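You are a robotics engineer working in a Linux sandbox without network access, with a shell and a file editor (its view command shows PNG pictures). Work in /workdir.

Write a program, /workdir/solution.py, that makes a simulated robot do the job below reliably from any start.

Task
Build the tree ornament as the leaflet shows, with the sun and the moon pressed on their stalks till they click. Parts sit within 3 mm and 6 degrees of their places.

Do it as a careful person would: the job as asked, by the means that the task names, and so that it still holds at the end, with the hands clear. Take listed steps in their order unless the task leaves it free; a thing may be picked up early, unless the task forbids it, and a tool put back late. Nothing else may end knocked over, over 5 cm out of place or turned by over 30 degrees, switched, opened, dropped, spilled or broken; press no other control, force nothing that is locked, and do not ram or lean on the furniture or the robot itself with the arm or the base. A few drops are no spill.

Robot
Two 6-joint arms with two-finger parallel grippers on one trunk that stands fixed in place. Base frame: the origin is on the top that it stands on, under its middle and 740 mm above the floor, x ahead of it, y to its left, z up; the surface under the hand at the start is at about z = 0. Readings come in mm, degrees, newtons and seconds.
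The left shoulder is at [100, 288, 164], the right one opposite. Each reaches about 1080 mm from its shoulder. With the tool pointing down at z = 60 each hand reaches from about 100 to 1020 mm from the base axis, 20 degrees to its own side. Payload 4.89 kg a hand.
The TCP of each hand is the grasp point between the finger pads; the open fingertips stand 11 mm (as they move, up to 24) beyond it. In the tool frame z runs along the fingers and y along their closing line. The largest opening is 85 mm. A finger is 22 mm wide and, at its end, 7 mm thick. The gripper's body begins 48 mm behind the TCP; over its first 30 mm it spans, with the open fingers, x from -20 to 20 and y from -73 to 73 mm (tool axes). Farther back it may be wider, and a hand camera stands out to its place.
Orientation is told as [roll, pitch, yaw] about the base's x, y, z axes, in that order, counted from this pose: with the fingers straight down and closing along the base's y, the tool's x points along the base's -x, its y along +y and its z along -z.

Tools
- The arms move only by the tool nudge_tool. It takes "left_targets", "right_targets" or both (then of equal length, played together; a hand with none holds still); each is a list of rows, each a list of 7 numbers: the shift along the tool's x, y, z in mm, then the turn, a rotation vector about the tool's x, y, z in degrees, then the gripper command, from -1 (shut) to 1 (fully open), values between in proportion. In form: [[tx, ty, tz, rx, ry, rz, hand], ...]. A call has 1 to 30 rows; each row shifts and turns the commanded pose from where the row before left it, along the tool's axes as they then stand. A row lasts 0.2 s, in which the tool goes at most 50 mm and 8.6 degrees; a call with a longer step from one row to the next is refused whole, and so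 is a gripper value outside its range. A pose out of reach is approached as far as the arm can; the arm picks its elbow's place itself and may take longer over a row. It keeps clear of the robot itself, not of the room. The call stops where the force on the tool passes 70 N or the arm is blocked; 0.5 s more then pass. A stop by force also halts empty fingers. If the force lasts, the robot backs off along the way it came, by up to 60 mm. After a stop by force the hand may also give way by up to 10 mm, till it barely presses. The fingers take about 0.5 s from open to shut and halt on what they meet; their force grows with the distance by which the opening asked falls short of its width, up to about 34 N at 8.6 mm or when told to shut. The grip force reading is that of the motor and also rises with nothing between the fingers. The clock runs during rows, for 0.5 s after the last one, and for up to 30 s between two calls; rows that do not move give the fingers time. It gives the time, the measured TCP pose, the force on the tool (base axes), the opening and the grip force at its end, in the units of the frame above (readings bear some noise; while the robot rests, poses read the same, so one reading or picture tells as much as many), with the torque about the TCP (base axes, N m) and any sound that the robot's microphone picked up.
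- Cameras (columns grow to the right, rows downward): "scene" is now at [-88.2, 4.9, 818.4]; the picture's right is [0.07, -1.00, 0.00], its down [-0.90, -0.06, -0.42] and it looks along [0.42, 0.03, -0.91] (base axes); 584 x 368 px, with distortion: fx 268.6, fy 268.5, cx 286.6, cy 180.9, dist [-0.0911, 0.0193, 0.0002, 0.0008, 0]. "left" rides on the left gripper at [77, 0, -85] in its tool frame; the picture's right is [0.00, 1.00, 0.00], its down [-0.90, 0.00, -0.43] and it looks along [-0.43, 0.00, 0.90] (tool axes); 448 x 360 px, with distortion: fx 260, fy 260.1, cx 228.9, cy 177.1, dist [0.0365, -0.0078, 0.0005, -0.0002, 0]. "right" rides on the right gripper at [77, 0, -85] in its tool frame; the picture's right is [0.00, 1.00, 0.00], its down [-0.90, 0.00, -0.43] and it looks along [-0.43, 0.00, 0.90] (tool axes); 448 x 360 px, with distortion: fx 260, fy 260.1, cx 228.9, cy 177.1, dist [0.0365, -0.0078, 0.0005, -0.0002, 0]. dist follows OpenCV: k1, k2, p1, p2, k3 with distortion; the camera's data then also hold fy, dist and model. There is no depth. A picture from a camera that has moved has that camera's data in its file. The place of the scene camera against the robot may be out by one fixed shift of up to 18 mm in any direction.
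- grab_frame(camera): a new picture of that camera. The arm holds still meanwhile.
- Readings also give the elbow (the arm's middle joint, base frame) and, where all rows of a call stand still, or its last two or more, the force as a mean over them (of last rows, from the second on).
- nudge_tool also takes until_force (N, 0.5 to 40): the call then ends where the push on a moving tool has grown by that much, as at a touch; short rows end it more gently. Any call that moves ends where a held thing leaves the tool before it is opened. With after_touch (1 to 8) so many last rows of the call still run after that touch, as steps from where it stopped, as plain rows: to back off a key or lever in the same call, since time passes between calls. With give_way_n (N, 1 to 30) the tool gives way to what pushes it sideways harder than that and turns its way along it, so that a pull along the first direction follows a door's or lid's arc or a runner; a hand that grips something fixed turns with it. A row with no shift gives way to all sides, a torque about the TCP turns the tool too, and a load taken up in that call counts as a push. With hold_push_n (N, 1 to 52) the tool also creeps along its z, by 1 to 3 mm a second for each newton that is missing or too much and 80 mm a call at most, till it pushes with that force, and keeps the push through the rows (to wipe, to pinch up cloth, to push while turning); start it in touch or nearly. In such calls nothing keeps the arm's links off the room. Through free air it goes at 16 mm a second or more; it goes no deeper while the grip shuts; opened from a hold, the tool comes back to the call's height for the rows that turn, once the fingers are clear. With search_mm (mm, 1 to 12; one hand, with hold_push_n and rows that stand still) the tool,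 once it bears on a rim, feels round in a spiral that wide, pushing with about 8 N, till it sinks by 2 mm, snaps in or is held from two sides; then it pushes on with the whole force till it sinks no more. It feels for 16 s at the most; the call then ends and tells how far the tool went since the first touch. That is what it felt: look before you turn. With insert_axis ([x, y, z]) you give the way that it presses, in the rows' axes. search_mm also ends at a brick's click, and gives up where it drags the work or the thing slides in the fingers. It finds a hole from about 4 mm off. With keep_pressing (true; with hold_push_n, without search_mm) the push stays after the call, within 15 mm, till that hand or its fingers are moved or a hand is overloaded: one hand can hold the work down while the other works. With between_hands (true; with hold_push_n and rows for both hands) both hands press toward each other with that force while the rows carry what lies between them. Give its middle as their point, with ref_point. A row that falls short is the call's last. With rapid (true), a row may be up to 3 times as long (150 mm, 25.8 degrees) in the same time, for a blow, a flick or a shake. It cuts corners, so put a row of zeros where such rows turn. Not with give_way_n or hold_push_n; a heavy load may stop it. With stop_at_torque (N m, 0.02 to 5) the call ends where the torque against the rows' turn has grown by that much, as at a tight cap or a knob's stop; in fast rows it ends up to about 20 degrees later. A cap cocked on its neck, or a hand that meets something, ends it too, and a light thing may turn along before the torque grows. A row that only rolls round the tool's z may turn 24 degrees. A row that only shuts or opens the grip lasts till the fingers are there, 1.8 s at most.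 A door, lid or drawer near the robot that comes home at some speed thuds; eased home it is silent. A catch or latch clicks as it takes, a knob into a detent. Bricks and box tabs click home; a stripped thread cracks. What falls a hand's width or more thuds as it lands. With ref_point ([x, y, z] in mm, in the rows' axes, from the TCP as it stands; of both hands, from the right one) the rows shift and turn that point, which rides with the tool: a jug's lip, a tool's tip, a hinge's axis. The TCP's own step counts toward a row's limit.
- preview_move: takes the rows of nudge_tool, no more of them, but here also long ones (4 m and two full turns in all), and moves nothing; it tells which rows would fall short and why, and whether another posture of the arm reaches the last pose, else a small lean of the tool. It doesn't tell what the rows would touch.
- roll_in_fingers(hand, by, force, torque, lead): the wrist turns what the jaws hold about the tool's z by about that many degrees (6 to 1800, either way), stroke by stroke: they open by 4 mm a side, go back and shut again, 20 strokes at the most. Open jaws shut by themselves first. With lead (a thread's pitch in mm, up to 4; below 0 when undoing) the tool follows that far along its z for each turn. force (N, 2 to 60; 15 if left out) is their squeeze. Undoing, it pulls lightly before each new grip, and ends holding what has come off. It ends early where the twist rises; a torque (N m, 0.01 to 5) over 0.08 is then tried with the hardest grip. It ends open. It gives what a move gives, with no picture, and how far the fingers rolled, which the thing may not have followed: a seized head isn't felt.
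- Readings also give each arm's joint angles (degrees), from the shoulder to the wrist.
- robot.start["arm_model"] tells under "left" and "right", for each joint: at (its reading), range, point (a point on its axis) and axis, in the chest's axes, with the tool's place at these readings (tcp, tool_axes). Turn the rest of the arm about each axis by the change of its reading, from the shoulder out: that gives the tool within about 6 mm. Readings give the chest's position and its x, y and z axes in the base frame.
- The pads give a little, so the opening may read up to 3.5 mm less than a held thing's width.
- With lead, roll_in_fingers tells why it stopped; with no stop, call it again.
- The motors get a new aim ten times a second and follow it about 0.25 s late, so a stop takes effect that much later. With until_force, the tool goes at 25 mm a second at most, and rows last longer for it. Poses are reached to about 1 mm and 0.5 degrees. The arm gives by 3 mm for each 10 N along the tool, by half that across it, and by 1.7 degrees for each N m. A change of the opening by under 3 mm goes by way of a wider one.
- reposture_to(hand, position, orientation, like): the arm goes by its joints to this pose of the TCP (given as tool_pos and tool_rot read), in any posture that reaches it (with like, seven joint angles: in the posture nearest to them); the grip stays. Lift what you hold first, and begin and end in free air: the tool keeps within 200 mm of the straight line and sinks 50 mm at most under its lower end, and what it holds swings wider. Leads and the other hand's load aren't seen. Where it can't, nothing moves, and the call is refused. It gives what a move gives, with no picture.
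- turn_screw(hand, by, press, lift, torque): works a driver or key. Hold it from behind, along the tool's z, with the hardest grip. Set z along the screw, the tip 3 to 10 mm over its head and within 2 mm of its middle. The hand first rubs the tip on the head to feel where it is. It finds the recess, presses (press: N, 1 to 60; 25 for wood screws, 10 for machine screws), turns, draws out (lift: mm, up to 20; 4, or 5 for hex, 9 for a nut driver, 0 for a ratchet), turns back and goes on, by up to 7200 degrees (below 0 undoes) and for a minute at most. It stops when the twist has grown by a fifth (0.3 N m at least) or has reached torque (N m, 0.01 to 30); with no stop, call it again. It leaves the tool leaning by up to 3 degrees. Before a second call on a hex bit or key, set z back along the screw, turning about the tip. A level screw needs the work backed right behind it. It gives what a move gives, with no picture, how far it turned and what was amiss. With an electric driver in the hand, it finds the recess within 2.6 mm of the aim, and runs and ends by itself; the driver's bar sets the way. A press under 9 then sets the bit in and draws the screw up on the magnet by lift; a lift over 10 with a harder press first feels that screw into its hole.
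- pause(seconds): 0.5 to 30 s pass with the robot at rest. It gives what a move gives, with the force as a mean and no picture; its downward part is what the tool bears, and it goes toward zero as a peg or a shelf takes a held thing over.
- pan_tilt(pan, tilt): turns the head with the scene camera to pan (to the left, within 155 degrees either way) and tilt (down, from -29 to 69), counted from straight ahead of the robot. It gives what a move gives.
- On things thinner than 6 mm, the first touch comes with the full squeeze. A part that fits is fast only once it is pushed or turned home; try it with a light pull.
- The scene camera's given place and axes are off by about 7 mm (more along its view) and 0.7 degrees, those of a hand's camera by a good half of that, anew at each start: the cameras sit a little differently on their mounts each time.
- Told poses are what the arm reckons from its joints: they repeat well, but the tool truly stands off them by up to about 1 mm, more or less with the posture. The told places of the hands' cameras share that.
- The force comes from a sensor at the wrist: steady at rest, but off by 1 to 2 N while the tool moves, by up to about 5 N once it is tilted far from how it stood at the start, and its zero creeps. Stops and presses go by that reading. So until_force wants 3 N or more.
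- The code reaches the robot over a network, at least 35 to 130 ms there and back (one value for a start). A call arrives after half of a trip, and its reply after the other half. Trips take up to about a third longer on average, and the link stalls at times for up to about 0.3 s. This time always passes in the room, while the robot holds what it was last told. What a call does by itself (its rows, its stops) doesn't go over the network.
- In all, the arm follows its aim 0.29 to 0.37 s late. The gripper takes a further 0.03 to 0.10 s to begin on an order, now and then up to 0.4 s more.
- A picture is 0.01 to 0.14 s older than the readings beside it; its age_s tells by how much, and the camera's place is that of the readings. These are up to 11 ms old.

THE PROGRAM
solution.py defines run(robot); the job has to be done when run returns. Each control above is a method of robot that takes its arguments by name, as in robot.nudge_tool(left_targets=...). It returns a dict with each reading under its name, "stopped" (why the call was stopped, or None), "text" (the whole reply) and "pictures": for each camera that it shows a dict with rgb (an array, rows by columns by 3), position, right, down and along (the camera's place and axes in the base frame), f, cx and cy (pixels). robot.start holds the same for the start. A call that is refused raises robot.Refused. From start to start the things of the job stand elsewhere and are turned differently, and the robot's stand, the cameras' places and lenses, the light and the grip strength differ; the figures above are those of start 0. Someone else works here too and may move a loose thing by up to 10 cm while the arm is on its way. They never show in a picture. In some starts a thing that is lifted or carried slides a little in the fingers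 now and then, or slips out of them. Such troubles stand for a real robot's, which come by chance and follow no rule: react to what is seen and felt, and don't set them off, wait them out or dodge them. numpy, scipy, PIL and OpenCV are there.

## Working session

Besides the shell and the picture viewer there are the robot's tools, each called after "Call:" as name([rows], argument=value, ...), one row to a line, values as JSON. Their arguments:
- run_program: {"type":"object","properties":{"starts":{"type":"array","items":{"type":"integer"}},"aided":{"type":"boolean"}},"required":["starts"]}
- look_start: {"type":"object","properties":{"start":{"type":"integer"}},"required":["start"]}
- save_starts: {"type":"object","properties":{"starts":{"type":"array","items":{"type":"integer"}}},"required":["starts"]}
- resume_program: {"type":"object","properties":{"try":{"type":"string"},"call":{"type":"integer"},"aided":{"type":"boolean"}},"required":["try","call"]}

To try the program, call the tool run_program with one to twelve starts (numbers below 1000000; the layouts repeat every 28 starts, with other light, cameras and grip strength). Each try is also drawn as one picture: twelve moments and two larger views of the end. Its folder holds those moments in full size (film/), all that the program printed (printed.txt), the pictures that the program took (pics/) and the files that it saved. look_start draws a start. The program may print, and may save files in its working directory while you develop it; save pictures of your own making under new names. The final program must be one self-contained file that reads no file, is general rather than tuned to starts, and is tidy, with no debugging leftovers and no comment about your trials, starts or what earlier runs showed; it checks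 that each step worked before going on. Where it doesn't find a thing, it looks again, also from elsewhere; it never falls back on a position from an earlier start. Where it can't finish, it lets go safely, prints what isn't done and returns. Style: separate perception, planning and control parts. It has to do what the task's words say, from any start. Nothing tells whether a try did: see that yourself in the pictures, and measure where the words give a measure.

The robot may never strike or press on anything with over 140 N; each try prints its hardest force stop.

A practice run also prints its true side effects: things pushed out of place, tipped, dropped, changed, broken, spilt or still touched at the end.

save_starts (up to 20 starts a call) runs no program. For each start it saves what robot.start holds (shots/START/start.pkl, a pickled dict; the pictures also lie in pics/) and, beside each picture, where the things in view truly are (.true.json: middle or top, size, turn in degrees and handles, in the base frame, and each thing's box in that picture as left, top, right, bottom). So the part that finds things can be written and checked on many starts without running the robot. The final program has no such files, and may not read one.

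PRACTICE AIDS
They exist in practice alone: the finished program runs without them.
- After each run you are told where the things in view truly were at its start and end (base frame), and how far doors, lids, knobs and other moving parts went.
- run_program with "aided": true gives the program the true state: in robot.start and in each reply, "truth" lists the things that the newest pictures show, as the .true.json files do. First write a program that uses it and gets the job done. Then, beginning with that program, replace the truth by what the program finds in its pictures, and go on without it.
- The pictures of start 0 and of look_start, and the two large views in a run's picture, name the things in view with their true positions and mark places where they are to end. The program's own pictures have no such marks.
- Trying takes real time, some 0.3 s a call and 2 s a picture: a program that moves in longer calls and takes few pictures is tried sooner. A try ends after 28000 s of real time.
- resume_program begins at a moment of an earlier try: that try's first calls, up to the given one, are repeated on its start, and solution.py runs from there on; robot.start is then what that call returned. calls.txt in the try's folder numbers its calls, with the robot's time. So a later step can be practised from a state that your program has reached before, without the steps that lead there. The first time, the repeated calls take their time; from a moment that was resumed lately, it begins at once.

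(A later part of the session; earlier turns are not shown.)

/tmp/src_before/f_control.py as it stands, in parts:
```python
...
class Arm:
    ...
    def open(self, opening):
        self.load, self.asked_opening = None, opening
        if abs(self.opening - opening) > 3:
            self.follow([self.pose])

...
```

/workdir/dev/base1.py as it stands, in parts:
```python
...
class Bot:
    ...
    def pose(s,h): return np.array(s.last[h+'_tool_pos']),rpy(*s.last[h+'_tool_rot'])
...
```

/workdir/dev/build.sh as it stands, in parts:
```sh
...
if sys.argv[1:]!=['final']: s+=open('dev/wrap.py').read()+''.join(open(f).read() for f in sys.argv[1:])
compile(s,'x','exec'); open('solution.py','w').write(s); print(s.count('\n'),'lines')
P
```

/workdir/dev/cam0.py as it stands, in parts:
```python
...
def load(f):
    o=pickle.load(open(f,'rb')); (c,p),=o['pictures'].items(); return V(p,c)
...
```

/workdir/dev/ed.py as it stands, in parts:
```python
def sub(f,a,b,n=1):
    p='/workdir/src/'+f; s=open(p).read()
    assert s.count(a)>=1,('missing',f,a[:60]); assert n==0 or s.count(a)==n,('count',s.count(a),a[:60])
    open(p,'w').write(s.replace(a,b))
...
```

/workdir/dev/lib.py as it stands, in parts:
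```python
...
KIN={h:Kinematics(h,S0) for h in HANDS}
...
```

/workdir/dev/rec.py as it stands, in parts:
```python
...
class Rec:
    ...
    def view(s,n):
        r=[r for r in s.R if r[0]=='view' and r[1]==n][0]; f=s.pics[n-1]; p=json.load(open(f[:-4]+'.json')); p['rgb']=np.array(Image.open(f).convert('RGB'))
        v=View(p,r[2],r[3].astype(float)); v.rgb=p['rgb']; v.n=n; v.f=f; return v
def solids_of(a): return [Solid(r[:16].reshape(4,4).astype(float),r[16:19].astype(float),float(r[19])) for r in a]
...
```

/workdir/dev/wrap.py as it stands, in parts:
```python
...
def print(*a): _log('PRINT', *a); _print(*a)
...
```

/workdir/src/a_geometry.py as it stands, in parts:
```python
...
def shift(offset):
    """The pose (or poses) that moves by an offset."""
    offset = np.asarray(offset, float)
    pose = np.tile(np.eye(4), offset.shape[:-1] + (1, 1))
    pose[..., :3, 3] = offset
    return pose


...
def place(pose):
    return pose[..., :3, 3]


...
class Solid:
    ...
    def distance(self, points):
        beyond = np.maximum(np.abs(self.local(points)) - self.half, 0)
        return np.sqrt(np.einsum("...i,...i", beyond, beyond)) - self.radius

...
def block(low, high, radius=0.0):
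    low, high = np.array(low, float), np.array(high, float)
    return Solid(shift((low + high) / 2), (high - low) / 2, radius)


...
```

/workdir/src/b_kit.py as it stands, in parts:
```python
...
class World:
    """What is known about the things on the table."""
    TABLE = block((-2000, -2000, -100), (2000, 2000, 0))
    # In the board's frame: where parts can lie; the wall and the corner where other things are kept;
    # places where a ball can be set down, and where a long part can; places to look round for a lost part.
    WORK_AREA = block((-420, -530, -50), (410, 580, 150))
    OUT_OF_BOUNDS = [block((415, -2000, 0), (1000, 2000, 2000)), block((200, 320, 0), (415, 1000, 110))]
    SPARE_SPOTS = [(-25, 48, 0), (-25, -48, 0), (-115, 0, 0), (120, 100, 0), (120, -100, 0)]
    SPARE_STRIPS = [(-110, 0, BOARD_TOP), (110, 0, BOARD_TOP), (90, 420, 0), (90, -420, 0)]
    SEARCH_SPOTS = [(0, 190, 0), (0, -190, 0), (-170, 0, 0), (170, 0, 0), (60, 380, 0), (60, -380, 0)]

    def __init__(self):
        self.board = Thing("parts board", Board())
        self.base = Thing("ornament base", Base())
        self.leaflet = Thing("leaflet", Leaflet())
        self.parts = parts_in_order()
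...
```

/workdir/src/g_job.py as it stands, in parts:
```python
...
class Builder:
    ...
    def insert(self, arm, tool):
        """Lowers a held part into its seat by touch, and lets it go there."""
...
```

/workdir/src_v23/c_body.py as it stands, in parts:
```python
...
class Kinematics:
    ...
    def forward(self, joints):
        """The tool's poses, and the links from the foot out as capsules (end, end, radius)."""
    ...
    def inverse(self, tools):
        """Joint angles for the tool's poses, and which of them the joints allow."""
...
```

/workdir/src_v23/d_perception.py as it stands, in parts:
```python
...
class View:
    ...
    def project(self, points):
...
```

```bash
cd /workdir && cat src/f_control.py; cat dev/rec.py | head -60
```

```text
# ======================================================================================
# Control
# ======================================================================================

class Arm:
    """Moves one arm and its gripper, and keeps track of the part that it holds."""
    MOST_ROWS = 30

    def __init__(self, robot, hand):
        self.robot, self.hand = robot, hand
        self.kinematics = Kinematics(hand, robot.start)
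        self.load = None            # the part in the fingers
        self.grip = None            # its pose in the tool frame
        self.load_width = 0.0
        self.sure_of_grip = False
        self._read(robot.start)
        self.asked_opening = min(self.opening, WIDE_OPEN)

    def _read(self, reply):
        roll, pitch, yaw = reply[f"{self.hand}_tool_rot"]
        turned = turn(Z, yaw) @ turn(Y, pitch) @ turn(X, roll)
        self.pose = shift(reply[f"{self.hand}_tool_pos"]) @ turned @ POINTING_DOWN
        self.joints = self.kinematics.inverse(self.pose)[0][0]
        self.opening = reply[f"{self.hand}_opening"]

    def carried(self):
        """Spheres in the tool frame that cover the gripper and its load, even if that slides a little."""
        if not self.load:
            return gripper_spheres(self.asked_opening)
        centres, radii = np.hsplit(self.load.shape.spheres, [3])
        load = [np.c_[apply(self.grip, centres) + slide * Z, radii] for slide in (0, 15)]
        return np.vstack([gripper_spheres(self.load_width), *load])

    def holds_crosswise(self):
        return not isinstance(self.load.shape, Ball) and angle_between(z_axis(self.grip), -Z) > 55

    def spheres(self, joints=None):
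        """Spheres that cover the arm and its gripper, as it stands or in another posture."""
        return self.kinematics.spheres(self.joints if joints is None else joints, gripper_spheres(self.opening))[0]

    def follow(self, poses, **options):
        """Goes through tool poses, one in each row. Returns why it stopped early, or None."""
        steps = inv([self.pose, *poses[:-1]]) @ poses
        command = np.full(len(steps), 2 * self.asked_opening / WIDE_OPEN - 1)
        rows = np.c_[place(steps), rotation_vector(steps), command].tolist()
        for first in range(0, len(rows), self.MOST_ROWS):
            reply = self.robot.nudge_tool(**{f"{self.hand}_targets": rows[first:first + self.MOST_ROWS]}, **options)
            self._read(reply)
            if self.load:
                self._watch_load(reply)
            if reply["stopped"]:
                return reply["stopped"]
            if "out of reach" in reply["text"]:
                raise Setback(f"the {self.hand} arm cannot reach")
        return None

    def _watch_load(self, reply):
        part = self.load
        part.pose = self.pose @ self.grip
        part.clicked |= "snap" in reply["text"]
        if self.opening < self.load_width - 4.5:
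            self.load, part.pose, part.last_place = None, None, place(self.pose)
            self.draw_back(max(BASE_TOP + HOVER + 2 * part.shape.middle[2] - part.last_place[2], 0))    # it may stand
            raise Setback(f"the {part.name} slipped out of the fingers")

    def line(self, goal, stride, **options):
        """Goes straight to a tool pose in rows of about that length."""
        step = inv(self.pose) @ goal
        count = 1 + int(max(norm(place(step)) / stride, norm(rotation_vector(step)) / 4))
        shares = np.arange(1, count + 1) / count
        return self.follow(self.pose @ shift(np.outer(shares, place(step))) @ turn(rotation_vector(step), shares),
                           **options)

    def draw_back(self, distance):
        self.line(drawn_back(self.pose, distance), 8)

    def feel_for_hole(self, force):
        """Presses straight down and feels round till the held part sinks."""
        self.follow([self.pose] * 2, hold_push_n=force, search_mm=3, insert_axis=(-Z @ self.pose[:3, :3]).tolist())

    def release(self):
        self.load, self.asked_opening = None, self.load_width + FINGER_ROOM
        self.follow([self.pose])

    def lower_and_release(self, farthest):
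        """Goes down till the load touches something, lets it go and draws back."""
        self.line(drawn_back(self.pose, -farthest), 3, until_force=4)
        self.release()
        self.draw_back(45)

    def shut_on(self, part, grasp):
        self.load_width, self.asked_opening = grasp.width, 0.0
        self.follow([self.pose] * 2)
        if not -4.0 < self.opening - self.load_width < 2.0:
            self.release()
            raise Setback(f"the fingers did not shut on the {part.name}")
        self.load, self.grip, part.stands_in = part, inv(grasp.tool) @ part.pose, None


class Rig:
    """Both arms and the cameras. One arm moves at a time."""

    def __init__(self, robot, world):
        self.robot, self.world = robot, world
        self.arms = [Arm(robot, hand) for hand in HANDS]
        self.mounts = {camera: np.eye(4) for camera in ("scene", *HANDS)}
        self.bias = np.zeros(3)     # makes the plans of a new attempt differ from the last

    def other(self, arm):
        return self.arms[1 - self.arms.index(arm)]

    def nearest_arm(self, point):
        return min(self.arms, key=lambda arm: norm(arm.kinematics.shoulder - point))

    def planner(self, arm, *without, other_at=None):
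        solids = self.world.solids(arm.load, *without)
        return Planner(arm.kinematics, arm.joints, solids, self.other(arm).spheres(other_at), self.bias)

    def travel(self, arm, tool):
        if arm.follow(self.planner(arm).route(tool, arm.carried())):
            raise Setback(f"the {arm.hand} arm was stopped on its way")

    def park(self, arm, posture=REST):
        if np.abs(arm.joints - posture)[:5].max() > 3:
            self.travel(arm, arm.kinematics.forward(posture)[0][0])

    def give_room(self, arm, posture=REST):
        self.park(self.other(arm), posture)

    def view(self, camera):
        picture = self.robot.grab_frame(camera=camera)["pictures"][camera]
        return View(picture, self.mounts[camera], np.vstack([arm.spheres() for arm in self.arms]))

    def look(self, arm, points, directions, distance, subject=None):
        """Takes a hand's camera to see points from about that far off, in one of the directions."""
        carried = arm.carried() if arm.load else np.vstack([arm.carried(), gripper_spheres(WIDE_OPEN)])
        screens = self.world.solids(subject, arm.load) + MAST
        self.travel(arm, self.planner(arm).viewpoint(points, directions, distance, carried, screens))
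        if not arm.load:
            arm.asked_opening = WIDE_OPEN
        arm.follow([arm.pose])
        return self.view(arm.hand)

    def look_round(self, arm, points, directions, distance, count, spacing, subject):
        """Views of points from up to so many of the directions, that many degrees apart."""
        views = []
        while len(views) < count and len(directions):
            views.append(self.look(arm, points, directions, distance, subject))
            angles = angle_between(directions, views[-1].eye - points.mean(axis=0))
            directions = directions[angles > max(spacing, angles.min())]
        return views
exec(open('/workdir/dev/lib.py').read())
from PIL import Image
class Rec:
    def __init__(s,d):
        s.d=d if os.path.isdir(d) else glob.glob(f'/workdir/runs/{d}')[0]; s.R=pickle.load(open(s.d+'/rec.dat','rb'))
        s.pics=sorted([f for f in glob.glob(s.d+'/pics/*.png') if not os.path.basename(f).startswith('000_')],key=lambda f:int(os.path.basename(f).split('_')[0]))
        s.fits=[r for r in s.R if r[0]=='fit']; s.spots=[r for r in s.R if r[0]=='spot']
    def view(s,n):
        r=[r for r in s.R if r[0]=='view' and r[1]==n][0]; f=s.pics[n-1]; p=json.load(open(f[:-4]+'.json')); p['rgb']=np.array(Image.open(f).convert('RGB'))
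        v=View(p,r[2],r[3].astype(float)); v.rgb=p['rgb']; v.n=n; v.f=f; return v
def solids_of(a): return [Solid(r[:16].reshape(4,4).astype(float),r[16:19].astype(float),float(r[19])) for r in a]
def shape_of(n): return globals()[n] if n.isupper() else globals()[n]()
```

```bash
cd /workdir && export OMP_NUM_THREADS=1 && cat > dev/t53.py <<'E'
exec(open('/workdir/dev/rec.py').read())
C=shift(CAMERA_PLACE); C[:3,:3]=np.c_[[0,1,0],[-.903,0,-.43],[-.43,0,.903]]
out=[]
for d in sorted(glob.glob('/workdir/runs/02[0-7]_*')):
    try: R=Rec(d)
    except Exception as e: continue
    so=solids_of(R.fits[-1][6]); wall=[s for s in so if s.half[2]==1000][0]
    for f in R.pics:
        h=f.split('_')[-1][:-4]
        if h=='scene': continue
        p=json.load(open(f[:-4]+'.json')); T=shift(p['position']); T[:3,:3]=np.c_[p['right'],p['down'],p['along']]
        K=KIN[h]; j=K.inverse(T@inv(C))[0]; L=K.forward(j)[1]
        g=[(wall.distance(np.linspace(a[0],b[0],5))-r).min() for a,b,r in L[5:]]
        if min(g[:2])<40: out.append((round(g[1],1),np.round(g),os.path.basename(d),os.path.basename(f),L[6][0][0].round(),round(place(wall.pose)[0]-wall.half[0]),np.degrees(np.arctan2(wall.pose[1,0],wall.pose[0,0])).round(1)))
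for o in sorted(out,key=lambda o:o[0])[:30]: print(*o)
print(len(out))
E
python dev/t53.py
```

```text
23.4 [30. 23. 38. 24.] 027_start116 247_right.png [ 586. -314.  537.] 650 -0.1
1
```

```bash
cd /workdir && export OMP_NUM_THREADS=1 && cat > dev/t54.py <<'E'
exec(open('/workdir/dev/rec.py').read())
R=Rec('027_start116'); v=R.view(1); im=cv2.resize(v.rgb,None,fx=2,fy=2)
print([m for m in dir(v) if not m.startswith('_')])
for dx,c in ((415,(255,0,0)),(380,(0,0,255))):
    P=np.array([(235+dx,y,0) for y in range(-700,700,50)],float); uv=v.project(P)
    uv=uv[0] if isinstance(uv,tuple) else uv
    for u in uv: cv2.circle(im,(int(2*u[0]),int(2*u[1])),2,c,-1)
Image.fromarray(im).save('/tmp/w.png')
E
python dev/t54.py
```

```text
['CLEAR_EDGE', 'FAINTEST_EDGE', 'centre', 'coloured', 'eye', 'f', 'focal', 'image', 'lens', 'match_edges', 'mount', 'n', 'project', 'project_edges', 'rgb', 'shows', 'size', 'slopes', 'spheres', 'support', 'told', 'visible_outline']
```

View /tmp/w.png

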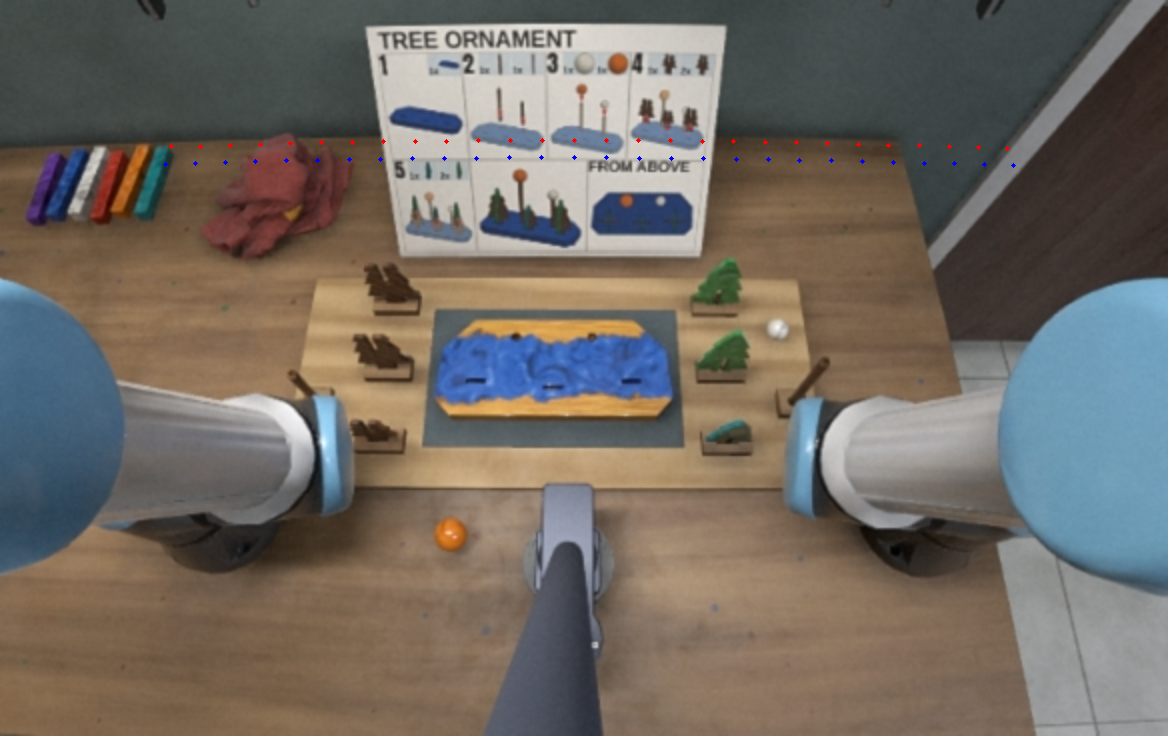

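View /workdir/runs/027_start116/film/07_466s.png

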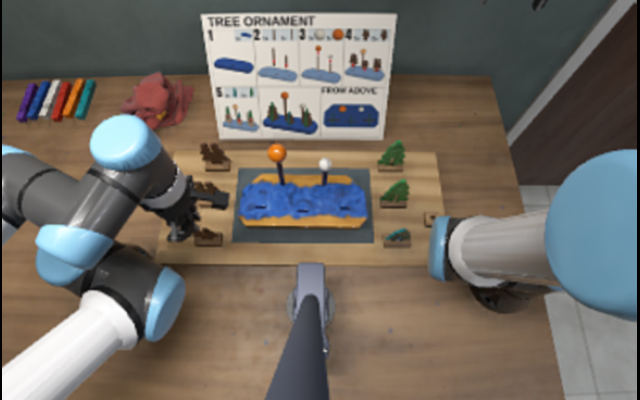

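```bash
cd /workdir && sed -n 250,266p runs/027_start116/log.txt | cut -c1-220; cat dev/wrap.py | head -50
```

```text
199 399s SEEN sun [334.9 117.3  33.1] tilt 0.0 ERR [-0.1 -0.7  0.1] ttilt 9
199 399s SOCKET None
200 404s l pick.take.travel [335.8 117.4 101.2] F [-0.9 -0.1  0.1] op 46.5 0.2  
201 404s FIT SUN [51] agree 0.83 moved [ 0.5  0.1 -0.4] [ 0. -0.  0.]
202 407s l pick.take.line [335.  117.2  54.8] F [-0.3 -0.2  0.5] op 46.5 0.2  
203 408s l pick.take.line [335.4 117.3  43.6] F [-0.4 -0.1  0.2] op 46.5 0.1  
204 410s l pick.take.shut_on [335.4 117.3  43.8] F [ 0.2 -0.2  0. ] op 36.8 30.1  
205 412s l take.draw_back.line [334.7 117.4  86.5] F [-0.5 -0.2 -0.2] op 36.8 29.5 sun [334.7 117.4  76.4] tilt 0.1 ERR [-0.3 -0.6  0.4] ttilt 9 
206 415s l deliver.inspect_grip.travel [351.8  66.9 383.3] F [-0.9 -2.4  1.6] op 36.8 30.0 sun [354.3  57.7 380.2] tilt 71.8 ERR [-0.7  0.7  0.2] ttilt 71 
207 419s r look_round.look.travel [339.2 -13.2 412.1] F [1.7 1.1 1. ] op 85.2 0.0  
208 420s r look_round.look_round.look [339.3 -13.2 412.2] F [1.4 0.8 1.2] op 85.2 0.1  
210 424s r look_round.look.travel [402.5   3.9 413.7] F [1.2 0.5 1.1] op 85.2 0.1  
211 425s r look_round.look_round.look [401.7   3.8 413.9] F [1.7 0.1 1.4] op 85.2 0.1  the right forearm leant on something, up to 23 N
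213 430s r give_room.park.travel [ 452.1 -339.7  399.6] F [ 0.1  0.2 -0.5] op 85.2 0.1  the right forearm leant on something, up to 23 N
213 430s FIT SUN [52, 53] agree 0.73 moved [ 1.6 -3.6 -0.7] [-0.  0. -0.]
213 430s FIT SUN [52, 53] agree 0.73 moved [ 0.7 -0.4  0.4] [-0.  0. -0.]
213 430s FIT SUN [52, 53] agree 0.76 moved [-0.2  2.8  1.4] [-0.  0. -0.]


# ---- development logging (not part of the final program) ----
import sys as _s, pickle as _p, time as _t, traceback as _tb, re as _re
np.set_printoptions(precision=1, suppress=True, linewidth=200)
_LOG = open('log.txt', 'w'); _S = dict(t=0, truth=[], n=0, k=0, rig=None, pic=0); _REC = []
def _log(*a): _LOG.write(' '.join(map(str, (_S['k'], f"{_S['t']:.0f}s", *a))) + '\n'); _LOG.flush()
_print = print
def print(*a): _log('PRINT', *a); _print(*a)
_NAMES = {'short stalk': 'short walnut', 'long stalk': 'long walnut', 'moon': 'white moon', 'sun': 'orange sun', 'short wooden half': 'short wooden', 'right wooden half': 'tall', 'left wooden half': 'tall', 'teal resin half': 'teal', 'left resin half': 'green', 'right resin half': 'green', 'ornament base': 'blue orn', 'parts board': 'ornament parts'}
def _vs(thing):
    if thing.pose is None or thing.name not in _NAMES: return ''
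    sh = thing.shape; m = (sh.radius - sh.flat) / 2 * Z if isinstance(sh, Ball) else sh.middle if isinstance(sh, Piece) else (2, 0, 28) if isinstance(sh, Base) else (0, 0, 15)
    c = apply(thing.pose, [m])[0]; T = [t for t in _S['truth'] if t['name'].startswith(_NAMES[thing.name])]
    s = f'{thing.name} {c} tilt {angle_between(z_axis(thing.pose), Z):.1f}'
    if T: t = min(T, key=lambda t: norm(t['centre'] - c)); s += f" ERR {c - t['centre']} ttilt {t['tilt']}"
    return s
class _Robot:
    def __init__(s, r): s.r = r; s.start = r.start; s.Refused = r.Refused
    def __getattr__(s, name):
        def call(**k):
            o = getattr(s.r, name)(**k); _S['k'] += 1; _S['t'] = o.get('time', _S['t']); _S['truth'] = o.get('truth', _S['truth']); _S['o'] = o
            if name == 'grab_frame': _S['pic'] += 1
            return o
        return call
_read = Arm._read
def _r(self, o):
    _read(self, o)
    if o is not _S.get('o'): return
    h = self.hand; st = [f.name for f in _tb.extract_stack()[-6:-2] if not f.name.startswith('_')]
    ex = ' '.join(l for l in o['text'].split('\n') if not l.startswith(('time', 'left_', 'right_', 'chest', 'head', 'left joints', 'right joints')))
    ex = _re.sub(r'\((left|right) hand\): |; the commanded pose.*', '', ex).replace('the force on the tool changed by as much as was asked', 'TOUCH')
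    if self.load: self.load.pose = self.pose @ self.grip
    _log(h[0], '.'.join(st[-3:]), place(self.pose), 'F', np.array(o[h + '_ft_force']), 'op', o[h + '_opening'], o[h + '_grip_force'], _vs(self.load) if self.load else '', ex)
Arm._read = _r
_vi = View.__init__
def _v(self, picture, mount, spheres): _vi(self, picture, mount, spheres); self.n = _S['pic']; _REC.append(('view', self.n, mount, spheres.astype(np.float32)))
View.__init__ = _v
def _sol(solids): return np.array([np.r_[s.pose.ravel(), s.half, s.radius] for s in solids], np.float32)
def _nm(shape): return next((k for k, v in globals().items() if v is shape), type(shape).__name__)
_fit = fit_outline
def fit_outline(views, shape, pose, slack, solids, mount_slack=FIXED):
    _REC.append(('fit', _S['k'], [v.n for v in views], _nm(shape), pose, slack, _sol(solids), mount_slack, _S['truth']))
    p, a = _fit(views, shape, pose, slack, solids, mount_slack)
    _log('FIT', _nm(shape), [v.n for v in views], f'agree {a:.2f} moved', place(p - pose), rotation_vector(p @ inv(pose)), *(['mount', place(views[0].mount), rotation_vector(views[0].mount)] if np.any(mount_slack) else []))
    return p, a
_ref = Surveyor.refine
def _rf(self, thing, *a, **k): r = _ref(self, thing, *a, **k); _log('SEEN', _vs(thing)); return r
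Surveyor.refine = _rf
_spot = spot
```

```bash
cd /workdir && export OMP_NUM_THREADS=1 && python - <<'E'
import sys; sys.path.insert(0,'/workdir/dev')
from ed import *
sub('b_kit.py',"""    # In the board's frame: where parts can lie; the wall and the corner where other things are kept;
    # places where a ball can be set down, and where a long part can; places to look round for a lost part.
""","""    # In the board's frame: where parts can lie; the wall, a margin before it at the forearms' height, and the
    # corner where other things are kept; places where a ball can be set down, and where a long part can;
    # places to look round for a lost part.
""")
sub('b_kit.py',"""    OUT_OF_BOUNDS = [block((415, -2000, 0), (1000, 2000, 2000)), block((200, 320, 0), (415, 1000, 110))]
""","""    OUT_OF_BOUNDS = [block((415, -2000, 0), (1000, 2000, 2000)), block((375, -2000, 300), (415, 2000, 2000)),
                     block((200, 320, 0), (415, 1000, 110))]
""")
E
awk 'length>120' src/*.py; cat dev/mocks.sh; dev/build.sh; ls shots | tr '\n' ' '; time dev/mocks.sh 0 - 0 1 2 3 4 5 6 7 8 9 10 11 12 13 14 15 16 17 18 19 20 21 22 23 24 25 26 27 2>&1 | cut -c1-200
```

```text
#!/bin/bash
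# mocks.sh jitter drop starts...
export OMP_NUM_THREADS=1 OPENBLAS_NUM_THREADS=1
j=$1; d=$2; shift; shift; a=("$@"); h=$(( (${#a[@]}+1)/2 ))
python dev/mock.py $j $d ${a[@]:0:$h} > /tmp/a.txt & python dev/mock.py $j $d ${a[@]:$h} > /tmp/b.txt; wait; cat /tmp/a.txt /tmp/b.txt | sed 's/Not done.*//; s/Trying again: //g; s/the [a-z ]* slipped out of the fingers.//; s/Giving up.*/FAIL/; s/the [a-z]* has to be taken another way.//g; s/ [sl]s:[lr]12>12//' | cut -c1-300
1755 lines
0 1 10 11 12 13 14 15 16 17 18 19 2 20 21 22 23 24 25 26 27 3 4 5 6 7 8 9 0 sim 441 cpu 30 pics 65 ss:l3>3
1 sim 428 cpu 30 pics 65
2 sim 486 cpu 33 pics 72 ss:l3>60 ss:l0I>0 
3 sim 459 cpu 29 pics 65 mm:r5>5
4 sim 445 cpu 31 pics 65
5 sim 456 cpu 31 pics 65 mm:l16>16
6 sim 434 cpu 29 pics 65 ss:l4>4
7 sim 496 cpu 68 pics 72 mm:r58>36 mm:l29I>43 tr:r10>10 
8 sim 440 cpu 34 pics 65 mm:r2>2 ss:l18>18
9 sim 443 cpu 31 pics 65
10 sim 483 cpu 35 pics 72 mm:r63>24 mm:r29I>38 
11 sim 433 cpu 35 pics 65 mm:r12>12 ss:l3>3
12 sim 437 cpu 31 pics 65 ss:l17>17
13 sim 432 cpu 30 pics 65
14 sim 448 cpu 26 pics 65 mm:r3>3 ss:l4>4
15 sim 456 cpu 30 pics 65 mm:r9>9 ss:r11>11
16 sim 453 cpu 27 pics 65 tr:r10>10
17 sim 462 cpu 29 pics 66 mm:r0I>0
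18 sim 423 cpu 27 pics 65 mm:l7>7
19 sim 457 cpu 30 pics 65 mm:r34>34 ss:r13>13
20 sim 471 cpu 41 pics 68 mm:r14>14 ss:l7>7
21 sim 541 cpu 32 pics 77 mm:l6>6 ss:r21>60 ss:r0>48 ss:l0I>42 tr:r10>10 
22 sim 431 cpu 25 pics 65 mm:l13>13 tr:r10>10
23 sim 552 cpu 40 pics 79 mm:r50>24 mm:r56I>45 ss:l38>24 ss:l40I>29  
24 sim 439 cpu 27 pics 65 mm:r10>10 ss:r10>10
25 sim 505 cpu 33 pics 72 mm:r62>60 mm:r0I>0 tr:r10>10 
26 sim 456 cpu 30 pics 65 mm:l8>8
27 sim 431 cpu 31 pics 65 mm:l11>11 ss:l9>9
real	7m56.379s
user	13m5.661s
sys	0m15.322s
```

```bash
cd /workdir && dev/build.sh final && cp -r src src_v28 && cp solution.py solution_final_b.py && python - <<'E'
import ast,re,collections
s=open('solution.py').read(); t=ast.parse(s)
words=collections.Counter(re.findall(r'[A-Za-z_]\w*',re.sub(r'""".*?"""|#.*?\n','\n',s,flags=re.S)))
names=set()
for n in ast.walk(t):
    if isinstance(n,(ast.FunctionDef,ast.ClassDef)): names.add(n.name)
    if isinstance(n,ast.Name) and isinstance(n.ctx,ast.Store): names.add(n.id)
    if isinstance(n,ast.Attribute) and isinstance(n.ctx,ast.Store): names.add(n.attr)
    if isinstance(n,(ast.Import,ast.ImportFrom)): names|={a.asname or a.name for a in n.names}
print([n for n in names if words[n]<2])
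E
python -m pyflakes solution.py 2>&1 | head; grep -n -i -E "truth|open\(|pickle|debug|trial|start [0-9]|earlier|TODO" solution.py; cat src/a_geometry.py; sed -n 1,250p src/b_kit.py
```

```text
1695 lines
['run']
python3.13: No module named pyflakes
812:        trials = np.vstack([best, best + spread * chance.normal(size=(700, 6))])
813:        support = np.hstack([view.support(nudged(pose, trials * slack), *outlines[view]) for view in views])
814:        best = trials[np.argmax(support.mean(axis=1) - 0.004 * np.sum(trials ** 2, axis=1))]
894:        trials = poses @ shift(steps[0]) @ turn(3.3 * steps[1])
895:        results = score(trials)
897:        poses[better], scores[better] = trials[better], results[better]
"""Builds the tree ornament in the leaflet's order: stalks, sun and moon, wooden halves, resin halves.

Sections: geometry, the kit, the robot's body, perception, planning, control, the job.
Lengths are in mm, angles in degrees, forces in N. A pose is a 4 x 4 matrix, in the robot's base
frame unless said otherwise.
"""
from contextlib import suppress
from dataclasses import dataclass
from itertools import chain, islice, product

import cv2
import numpy as np
from numpy.linalg import inv, norm
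from scipy.ndimage import map_coordinates
from scipy.optimize import least_squares
from scipy.sparse.csgraph import dijkstra
from scipy.spatial import KDTree
from scipy.spatial.transform import Rotation


class Setback(Exception):
    """A step did not work; it may work after a new look."""


# ======================================================================================
# Geometry
# ======================================================================================

X, Y, Z = np.eye(3)
ALL_ROUND = np.arange(0, 360, 15)
CHANCE = np.random.default_rng(0)


def unit(vector):
    return vector / (norm(vector, axis=-1, keepdims=True) + 1e-12)


def shift(offset):
    """The pose (or poses) that moves by an offset."""
    offset = np.asarray(offset, float)
    pose = np.tile(np.eye(4), offset.shape[:-1] + (1, 1))
    pose[..., :3, 3] = offset
    return pose


def raised(pose, height):
    return shift(height * Z) @ pose


def turn(axis, angle=1.0):
    """The pose (or poses) that turns by the rotation vector axis * angle."""
    vector = np.asarray(angle, float)[..., None] * axis
    pose = shift(np.zeros(vector.shape))
    pose[..., :3, :3] = Rotation.from_rotvec(vector, degrees=True).as_matrix()
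    return pose


def turn_onto(source, target):
    """The shortest turn that takes one direction to another."""
    axis = np.cross(source, target)
    return turn(unit(axis) if norm(axis) > 1e-9 else X, angle_between(source, target))


def angle_between(a, b):
    return np.degrees(np.arccos(np.clip(np.sum(unit(a) * unit(b), axis=-1), -1, 1)))


def place(pose):
    return pose[..., :3, 3]


def z_axis(pose):
    return pose[..., :3, 2]


def bearing(azimuth, slant):
    """The direction that leans from straight up by a slant, toward an azimuth."""
    return z_axis(turn(Z, azimuth) @ turn(Y, slant))


def attitude(pose):
    """A pose without its shift."""
    return shift(-place(pose)) @ pose


def rotation_vector(pose):
    return Rotation.from_matrix(pose[..., :3, :3]).as_rotvec(degrees=True)


def apply(pose, points):
    """Points (n x 3) carried by a pose, or by each of several poses."""
    return np.asarray(points, float) @ np.swapaxes(pose[..., :3, :3], -1, -2) + pose[..., None, :3, 3]


def ring(radius, count):
    """Points and tangents round a circle in the x-y plane."""
    angle = np.arange(count) * 2 * np.pi / count
    spokes = np.c_[np.cos(angle), np.sin(angle), np.zeros(count)]
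    return radius * spokes, np.cross(Z, spokes)


def stroke(a, b, spacing):
    """Points and tangents along a straight line."""
    count = max(1, round(norm(b - a) / spacing))
    return np.linspace(a, b, count + 2)[1:-1], np.tile(unit(b - a), (count, 1))


def joined(curves):
    return tuple(np.vstack(arrays) for arrays in zip(*curves))


def border(corners, spacing):
    """Points and tangents along the sides of a closed polygon."""
    return joined(stroke(a, b, spacing) for a, b in zip(corners, np.roll(corners, -1, axis=0)))


def rectangle(middle, half_x, half_y):
    return np.array([(-1, -1, 0), (1, -1, 0), (1, 1, 0), (-1, 1, 0)]) * (half_x, half_y, 0) + middle


@dataclass
class Solid:
    """A box, swollen on all sides by a radius: a block, a capsule or a sphere."""
    pose: np.ndarray
    half: np.ndarray
    radius: float = 0.0

    def at(self, pose):
        return Solid(pose @ self.pose, self.half, self.radius)

    def local(self, points):
        return (points - place(self.pose)) @ self.pose[:3, :3]

    def distance(self, points):
        beyond = np.maximum(np.abs(self.local(points)) - self.half, 0)
        return np.sqrt(np.einsum("...i,...i", beyond, beyond)) - self.radius

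    def hides(self, eye, points):
        """Whether the box round this solid cuts the line from the eye to each point."""
        start = self.local(eye)
        span = self.local(points) - start + 1e-9
        size = self.half + self.radius
        near, far = (-size - start) / span, (size - start) / span
        enters, leaves = np.minimum(near, far).max(axis=-1), np.maximum(near, far).min(axis=-1)
        return (enters > 0) & (enters < np.minimum(leaves, 0.995))


def block(low, high, radius=0.0):
    low, high = np.array(low, float), np.array(high, float)
    return Solid(shift((low + high) / 2), (high - low) / 2, radius)


def capsule(a, b, radius):
    a, b = np.array(a, float), np.array(b, float)
    return Solid(shift((a + b) / 2) @ turn_onto(Z, b - a), Z * norm(b - a) / 2, radius)


def hidden(solids, eye, points):
    covered = np.zeros(np.broadcast_shapes(np.shape(eye), np.shape(points))[:-1], bool)
    for solid in solids:
        covered |= solid.hides(eye, points)
    return covered


def gap_to(solids, centres, radii):
    """The least distance between any solid and any sphere, for each set of spheres."""
    return np.min([(solid.distance(centres) - radii).min(axis=-1) for solid in solids], axis=0)


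def gap_to_capsules(spheres, a, b, radius):
    """The least distance between each set of spheres (x, y, z, radius) and its own capsule."""
    offsets, span = spheres[..., :3] - a[:, None], (b - a)[:, None]
    share = np.clip(np.sum(offsets * span, axis=-1) / np.sum(span * span, axis=-1), 0, 1)
    return np.min(norm(offsets - share[..., None] * span, axis=-1) - spheres[..., 3], axis=1) - radius


# ======================================================================================
# The kit
# ======================================================================================

# Lowest and highest hue, saturation and brightness (1 is the picture's median).
ORANGE = (17, 0.68, 0.5), (33, 1.0, 99)
WHITE = (0, 0.0, 0.95), (360, 0.2, 99)
BLUE = (205, 0.35, 0.3), (245, 1.0, 99)
WALNUT = (-50, 0.1, 0.1), (-6, 1.0, 1.4)        # its hue is counted from that of the other woods
GREEN = (60, 0.2, 0.1), (175, 1.0, 99)
TEAL = (130, 0.25, 0.1), (205, 1.0, 99)
SHADED = (0, 0.3, 0.05), (360, 1.0, 0.6)        # the sides of any standing part

BOARD_TOP, MAT_TOP, BASE_TOP = 14.0, 15.5, 40.0
HOLE_DEPTH, HOLDER_HEIGHT = 15.0, 16.0
PAD = 11.0              # half the width of a finger
MAST_FOOT = 85.0        # no part lies this near the robot's middle
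SUN_HOLE, MOON_HOLE = (42, 48), (42, -48)
SHORT_SLOT, LEFT_SLOT, RIGHT_SLOT = (-26, 0), (-18, 95), (-18, -95)


class Shape:
    """How a kind of thing looks and how much room it takes, in its own frame."""
    solids = []
    colour = None
    lying = np.eye(4)       # its pose when it lies on a surface at height 0
    patch = None            # the flat polygon that shows its colour when it lies
    grain = 3.0             # how finely that patch has to be sought
    yaws = range(-45, 46, 3)        # how it may be turned when it lies
    agreement = 0.75        # the share of its outline that must lie on edges in a picture

    def outline(self, eye):
        """Points and tangents of the edges that show from a place."""
        raise NotImplementedError

    def probes(self):
        """Points just inside and just outside the border of the patch."""
        points, tangents = border(self.patch, 3 * self.grain)
        normal = unit(np.cross(self.patch, np.roll(self.patch, -1, axis=0)).sum(axis=0))
        outward = 1.6 * self.grain * np.cross(tangents, normal)
        return points - outward, points + outward


class Board(Shape):
    solids = [block((-145, -330, 0), (145, 330, BOARD_TOP)), block((-95, -160, 0), (95, 160, MAT_TOP))]

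    def outline(self, eye):
        return joined([border(rectangle(BOARD_TOP * Z, 145, 330), 16),
                       border(rectangle(MAT_TOP * Z, 95, 160), 8)])


class Base(Shape):
    solids = [block((-62, -145, MAT_TOP), (30, 145, BASE_TOP)), block((0, -120, MAT_TOP), (66, 120, BASE_TOP))]
    colour = BLUE
    patch = rectangle(BASE_TOP * Z, 42, 142)
    grain = 5.0

    def outline(self, eye):
        half = np.c_[[(-62, 125), (-40, 145), (25, 140), (66, 100)], np.full(4, BASE_TOP)]
        rim, tangents = ring(6.25, 16)
        holes = [(rim + (*hole, BASE_TOP), tangents) for hole in (SUN_HOLE, MOON_HOLE)]
        slots = [border(rectangle((*slot, BASE_TOP), 3.3, 12.3), 3.5)
                 for slot in (SHORT_SLOT, LEFT_SLOT, RIGHT_SLOT)]
        return joined([border(np.vstack([half, half[::-1] * (1, -1, 1)]), 5), *holes, *slots])


class Leaflet(Shape):
    """A sheet that leans back from its lower edge."""
    solids = [block((0, -210, -200), (300, 210, 0), 8).at(turn(Y, -63))]
    colour = WHITE
    patch = apply(turn(Y, -63), rectangle(149 * X, 149, 210))
    grain = 7.0


class Piece(Shape):
    """The shape of a part that is picked up and pushed into its seat along its -z."""
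    width = 0.0             # between the fingers
    depth = 0.0             # how far it travels from the first touch till it is seated
    turns = (0,)            # turns about its z that leave it the same
    agreement = 0.5
    middle = np.zeros(3)
    spheres = None          # rows of x, y, z, radius that cover it

    def grasps(self, pose):
        """Kinds of grasp, each a width and poses of the point between the fingertips. The first
        kind takes the part from its upper end; the others take it crosswise when it has fallen."""
        raise NotImplementedError

    def sightlines(self, pose):
        """Directions from which its edges show well."""
        return bearing(ALL_ROUND, 45)

    def lookalikes(self, pose):
        """A pose, and those in which the shape looks nearly the same."""
        return [pose]


def leaning(yaws, leans):
    """Attitudes of a gripper that points down, leans about its closing line and yaws."""
    return np.reshape(turn(Z, yaws)[:, None] @ turn(Y, np.add(leans, 180)), (-1, 4, 4))


def reaching(heights, attitudes, depths):
    """Poses that aim at points of the z axis, in each attitude, and pass them by each depth."""
    poses = shift(np.outer(heights, Z))[:, None, None] @ attitudes[:, None] @ shift(np.outer(depths, Z))
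    return poses.reshape(-1, 4, 4)


class Half(Piece):
    """Half a tree: a plate in the y-z plane with its foot at the origin."""
    width = 6.0
    turns = (0, 180)
    lying = shift(3 * Z) @ turn(Y, 90)
    holder = block((-15, -30, 0), (15, 30, HOLDER_HEIGHT))

    def __init__(self, colour, profile, grip_height, depth):
        self.colour, self.grip_height, self.depth = colour, grip_height, depth
        side = np.c_[np.zeros(len(profile)), profile]
        self.patch = np.vstack([side, side[::-1] * (1, -1, 1)])
        self.middle = side[:, 2].max() / 2 * Z
        branches = [b[1:] for a, b, c in zip(side, side[1:], side[2:]) if b[1] > max(a[1], c[1])]
        self.corners = [(12, 6), *branches]     # where it can be taken by its edges
        self.solids = [block((-3, -max(a[1], b[1]), a[2]), (3, max(a[1], b[1]), b[2]))
                       for a, b in zip(side, side[1:]) if b[2] > a[2]]
        self.spheres = np.insert(border(self.patch, 12)[0], 3, 4, axis=1)

    def outline(self, eye):
        points, tangents = border(self.patch, 4)
        rim = np.sum(np.cross(tangents, X) * unit(eye - points), axis=1) > 0.15
        near = np.sign(eye[0]) * self.width / 2 * X
        face = ~rim | (self.colour is not WALNUT)       # dark wood shows no edge between rim and face
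        return joined([(points[face] + near, tangents[face]), (points[rim] - near, tangents[rim])])

    def grasps(self, pose):
        yield self.width, pose @ reaching(self.grip_height, leaning((90, 270), range(-40, 41, 10)), 0)
        onto_edge = leaning((90, 270), np.r_[-120:-69:10, 70:121:10])
        yield self.width, pose @ reaching(np.arange(0, self.grip_height - 18, 6), onto_edge, (-4, 2, 8))
        kinds = product(self.corners, (0, 15, -15, 30, -30, 45, -45))
        for (half_width, height), slant in sorted(kinds, key=lambda kind: kind[0][1] + abs(kind[1])):
            attitudes = leaning((-10, 0, 10, 170, 180, 190), (90 + slant, -90 - slant))
            depths = np.arange(0, 7, 0.5) - PAD * np.tan(np.radians(abs(slant)))        # a pad's corner dips
            tips = pose @ reaching(height + np.arange(-18, 19, 3), attitudes, depths)
            yield 2 * half_width, self._pinching_edges(pose, tips, half_width)

    def _pinching_edges(self, pose, tips, half_width):
        """The fingertip poses whose pads lie well on both edges where the plate is that wide, and
        pass all wider places as they come from above."""
        rim = np.vstack([self.patch, border(self.patch, 3)[0]])
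        rim = np.vstack([rim + x * X for x in (-3, 0, 3)])

        def cover(points, half_pad, lead):
            x, _, z = np.moveaxis(apply(inv(tips), points), -1, 0)
            return np.any((np.abs(x) < half_pad) & (z < lead), axis=1)

        for side in (-1, 1):
            tips = tips[cover(apply(pose, rim[np.abs(side * rim[:, 1] - half_width) < 0.1]), PAD - 4, -2)]
        wider = apply(pose, rim[np.abs(rim[:, 1]) > half_width + 2])
        return tips[~cover(np.vstack([wider, wider - 10 * Z]), PAD + 2.5, 2)]

    def sightlines(self, pose):
        directions = super().sightlines(pose)
        return directions[np.abs(directions @ pose[:3, 0]) > 0.45]


class Stalk(Piece):
    """A rod with its foot at the origin and a brass pin at its upper end."""
    PIN = 9.0
    width = 12.0
    depth = HOLE_DEPTH
    turns = range(0, 360, 30)
    colour = WALNUT
    lying = shift(6 * Z) @ turn(Y, 90)
    holder = block((-17, -17, 0), (17, 17, HOLDER_HEIGHT))

    def __init__(self, length):
        self.shoulder = length - self.PIN
        self.middle = length / 2 * Z
        self.patch = np.array([(0, 6, 0), (0, 6, self.shoulder), (0, -6, self.shoulder), (0, -6, 0)])
        self.solids = [capsule(6 * Z, (length - 6) * Z, 6)]
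        self.spheres = np.insert(np.linspace(6 * Z, (length - 6) * Z, 12), 3, 6, axis=1)

    def outline(self, eye):
        away = -unit(eye * (1, 1, 0))
        across = np.cross(away, Z)
        side = [(5.7, 0), (5.7, self.shoulder)], [(2.8, self.shoulder + 2), (2.8, self.shoulder + 6.5)]
        curves = [stroke(*(way * radius * across + height * Z for radius, height in line), spacing)
                  for way in (-1, 1) for line, spacing in zip(side, (4, 1.5))]
        ends = (4.5, 0, -1, 44), (5, self.shoulder, 1, 20), (1.6, self.shoulder + self.PIN, 1, 20)
        for radius, height, facing, count in ends:
            rim, tangents = ring(radius, count)
            shows = rim @ away * (eye[2] - height) * facing > 0
            curves.append((rim[shows] + height * Z, tangents[shows]))
        return joined(curves)

    def grasps(self, pose):
        yield self.width, pose @ reaching(self.shoulder - 25, leaning(self.turns, range(-36, 37, 12)), (14, -2))
        crosswise = leaning(range(0, 360, 4), (-90, 90))
        yield self.width, pose @ reaching(np.linspace(-3, self.shoulder + 3, 19), crosswise, np.arange(1.5, 8))

    def sightlines(self, pose):
        """A lying stalk is seen lengthwise, since it then covers its own shadow."""
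        directions = super().sightlines(pose)
        return directions[np.abs(directions @ np.cross(z_axis(pose), Z)) < 0.2]

    def lookalikes(self, pose):
        return [pose, pose @ shift(self.shoulder * Z) @ turn(X, 180)]


class Ball(Piece):
    """A sphere about the origin, with a flat on its -z side that bears the socket."""
    depth = Stalk.PIN
    turns = ALL_ROUND
    yaws = (0,)

    def __init__(self, colour, radius, flat):
        self.colour, self.radius, self.flat, self.width = colour, radius, flat, 2 * radius
        self.agreement = 0.62 if colour is WHITE else 0.5       # many other things are white
        self.lying = shift((radius + flat) / 2 * Z)
        self.patch = ring(radius, 16)[0]
        self.solids = [Solid(np.eye(4), np.zeros(3), radius)]
        self.spheres = np.array([[0, 0, 0, radius]])

    def outline(self, eye):
        share = (self.radius / norm(eye)) ** 2
        points, tangents = ring(self.radius * np.sqrt(1 - share), 60)
        facing = turn_onto(Z, eye)
        return apply(facing, points) + share * eye, apply(facing, tangents)

    def grasps(self, pose):
        """Deep grasps from straight above, and a random choice of others for tight places."""
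        deepest = self.flat - 4.5
        low, high = (0, -35, -65, -4, 4), (360, 35, 65, 4, deepest)
        yaw, roll, lean, aside, reach = CHANCE.uniform(low, high, (12000, 5)).T
        others = turn(Z, yaw) @ turn(X, roll) @ turn(Y, 180 + lean) @ shift(np.outer(aside, X) + np.outer(reach, Z))
        grasps = np.vstack([leaning(range(0, 360, 10), (0,)) @ shift(deepest * Z), others])
        yield self.width, shift(place(pose)) @ grasps[np.abs(grasps[:, :3, 1] @ z_axis(pose)) < 0.6]


TALL_TIERS = np.array([(12, 18), (33, 18), (21.5, 49), (27.8, 49), (15.7, 78.3), (21.3, 78.3)])
SHORT_TIERS = np.array([(12, 18), (28, 18), (18.3, 37.6), (23.5, 37.6), (13.3, 56), (18.2, 56)])
RESIN_FOOT = [(3.3, 3), (4.8, 0), (12, 0)]
TALL_WOOD = Half(WALNUT, [(12, 0), *(TALL_TIERS + (0, HOLE_DEPTH)), (16.2, 104), (3.3, 104), (3.3, 63)],
                 grip_height=72, depth=HOLE_DEPTH)
SHORT_WOOD = Half(WALNUT, [(12, 0), *(SHORT_TIERS + (0, HOLE_DEPTH)), (13.8, 78), (3.3, 78), (3.3, 48)],
                  grip_height=47, depth=HOLE_DEPTH)
GREEN_RESIN = Half(GREEN, [(3.3, 48.5), *RESIN_FOOT, *TALL_TIERS, (3.6, 115)], grip_height=93, depth=89)
TEAL_RESIN = Half(TEAL, [(3.3, 33.8), *RESIN_FOOT, *SHORT_TIERS, (3.2, 80)], grip_height=66.5, depth=63)
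LONG_STALK, SHORT_STALK = Stalk(144), Stalk(104)
SUN, MOON = Ball(ORANGE, 19, 16), Ball(WHITE, 14, 12)
```

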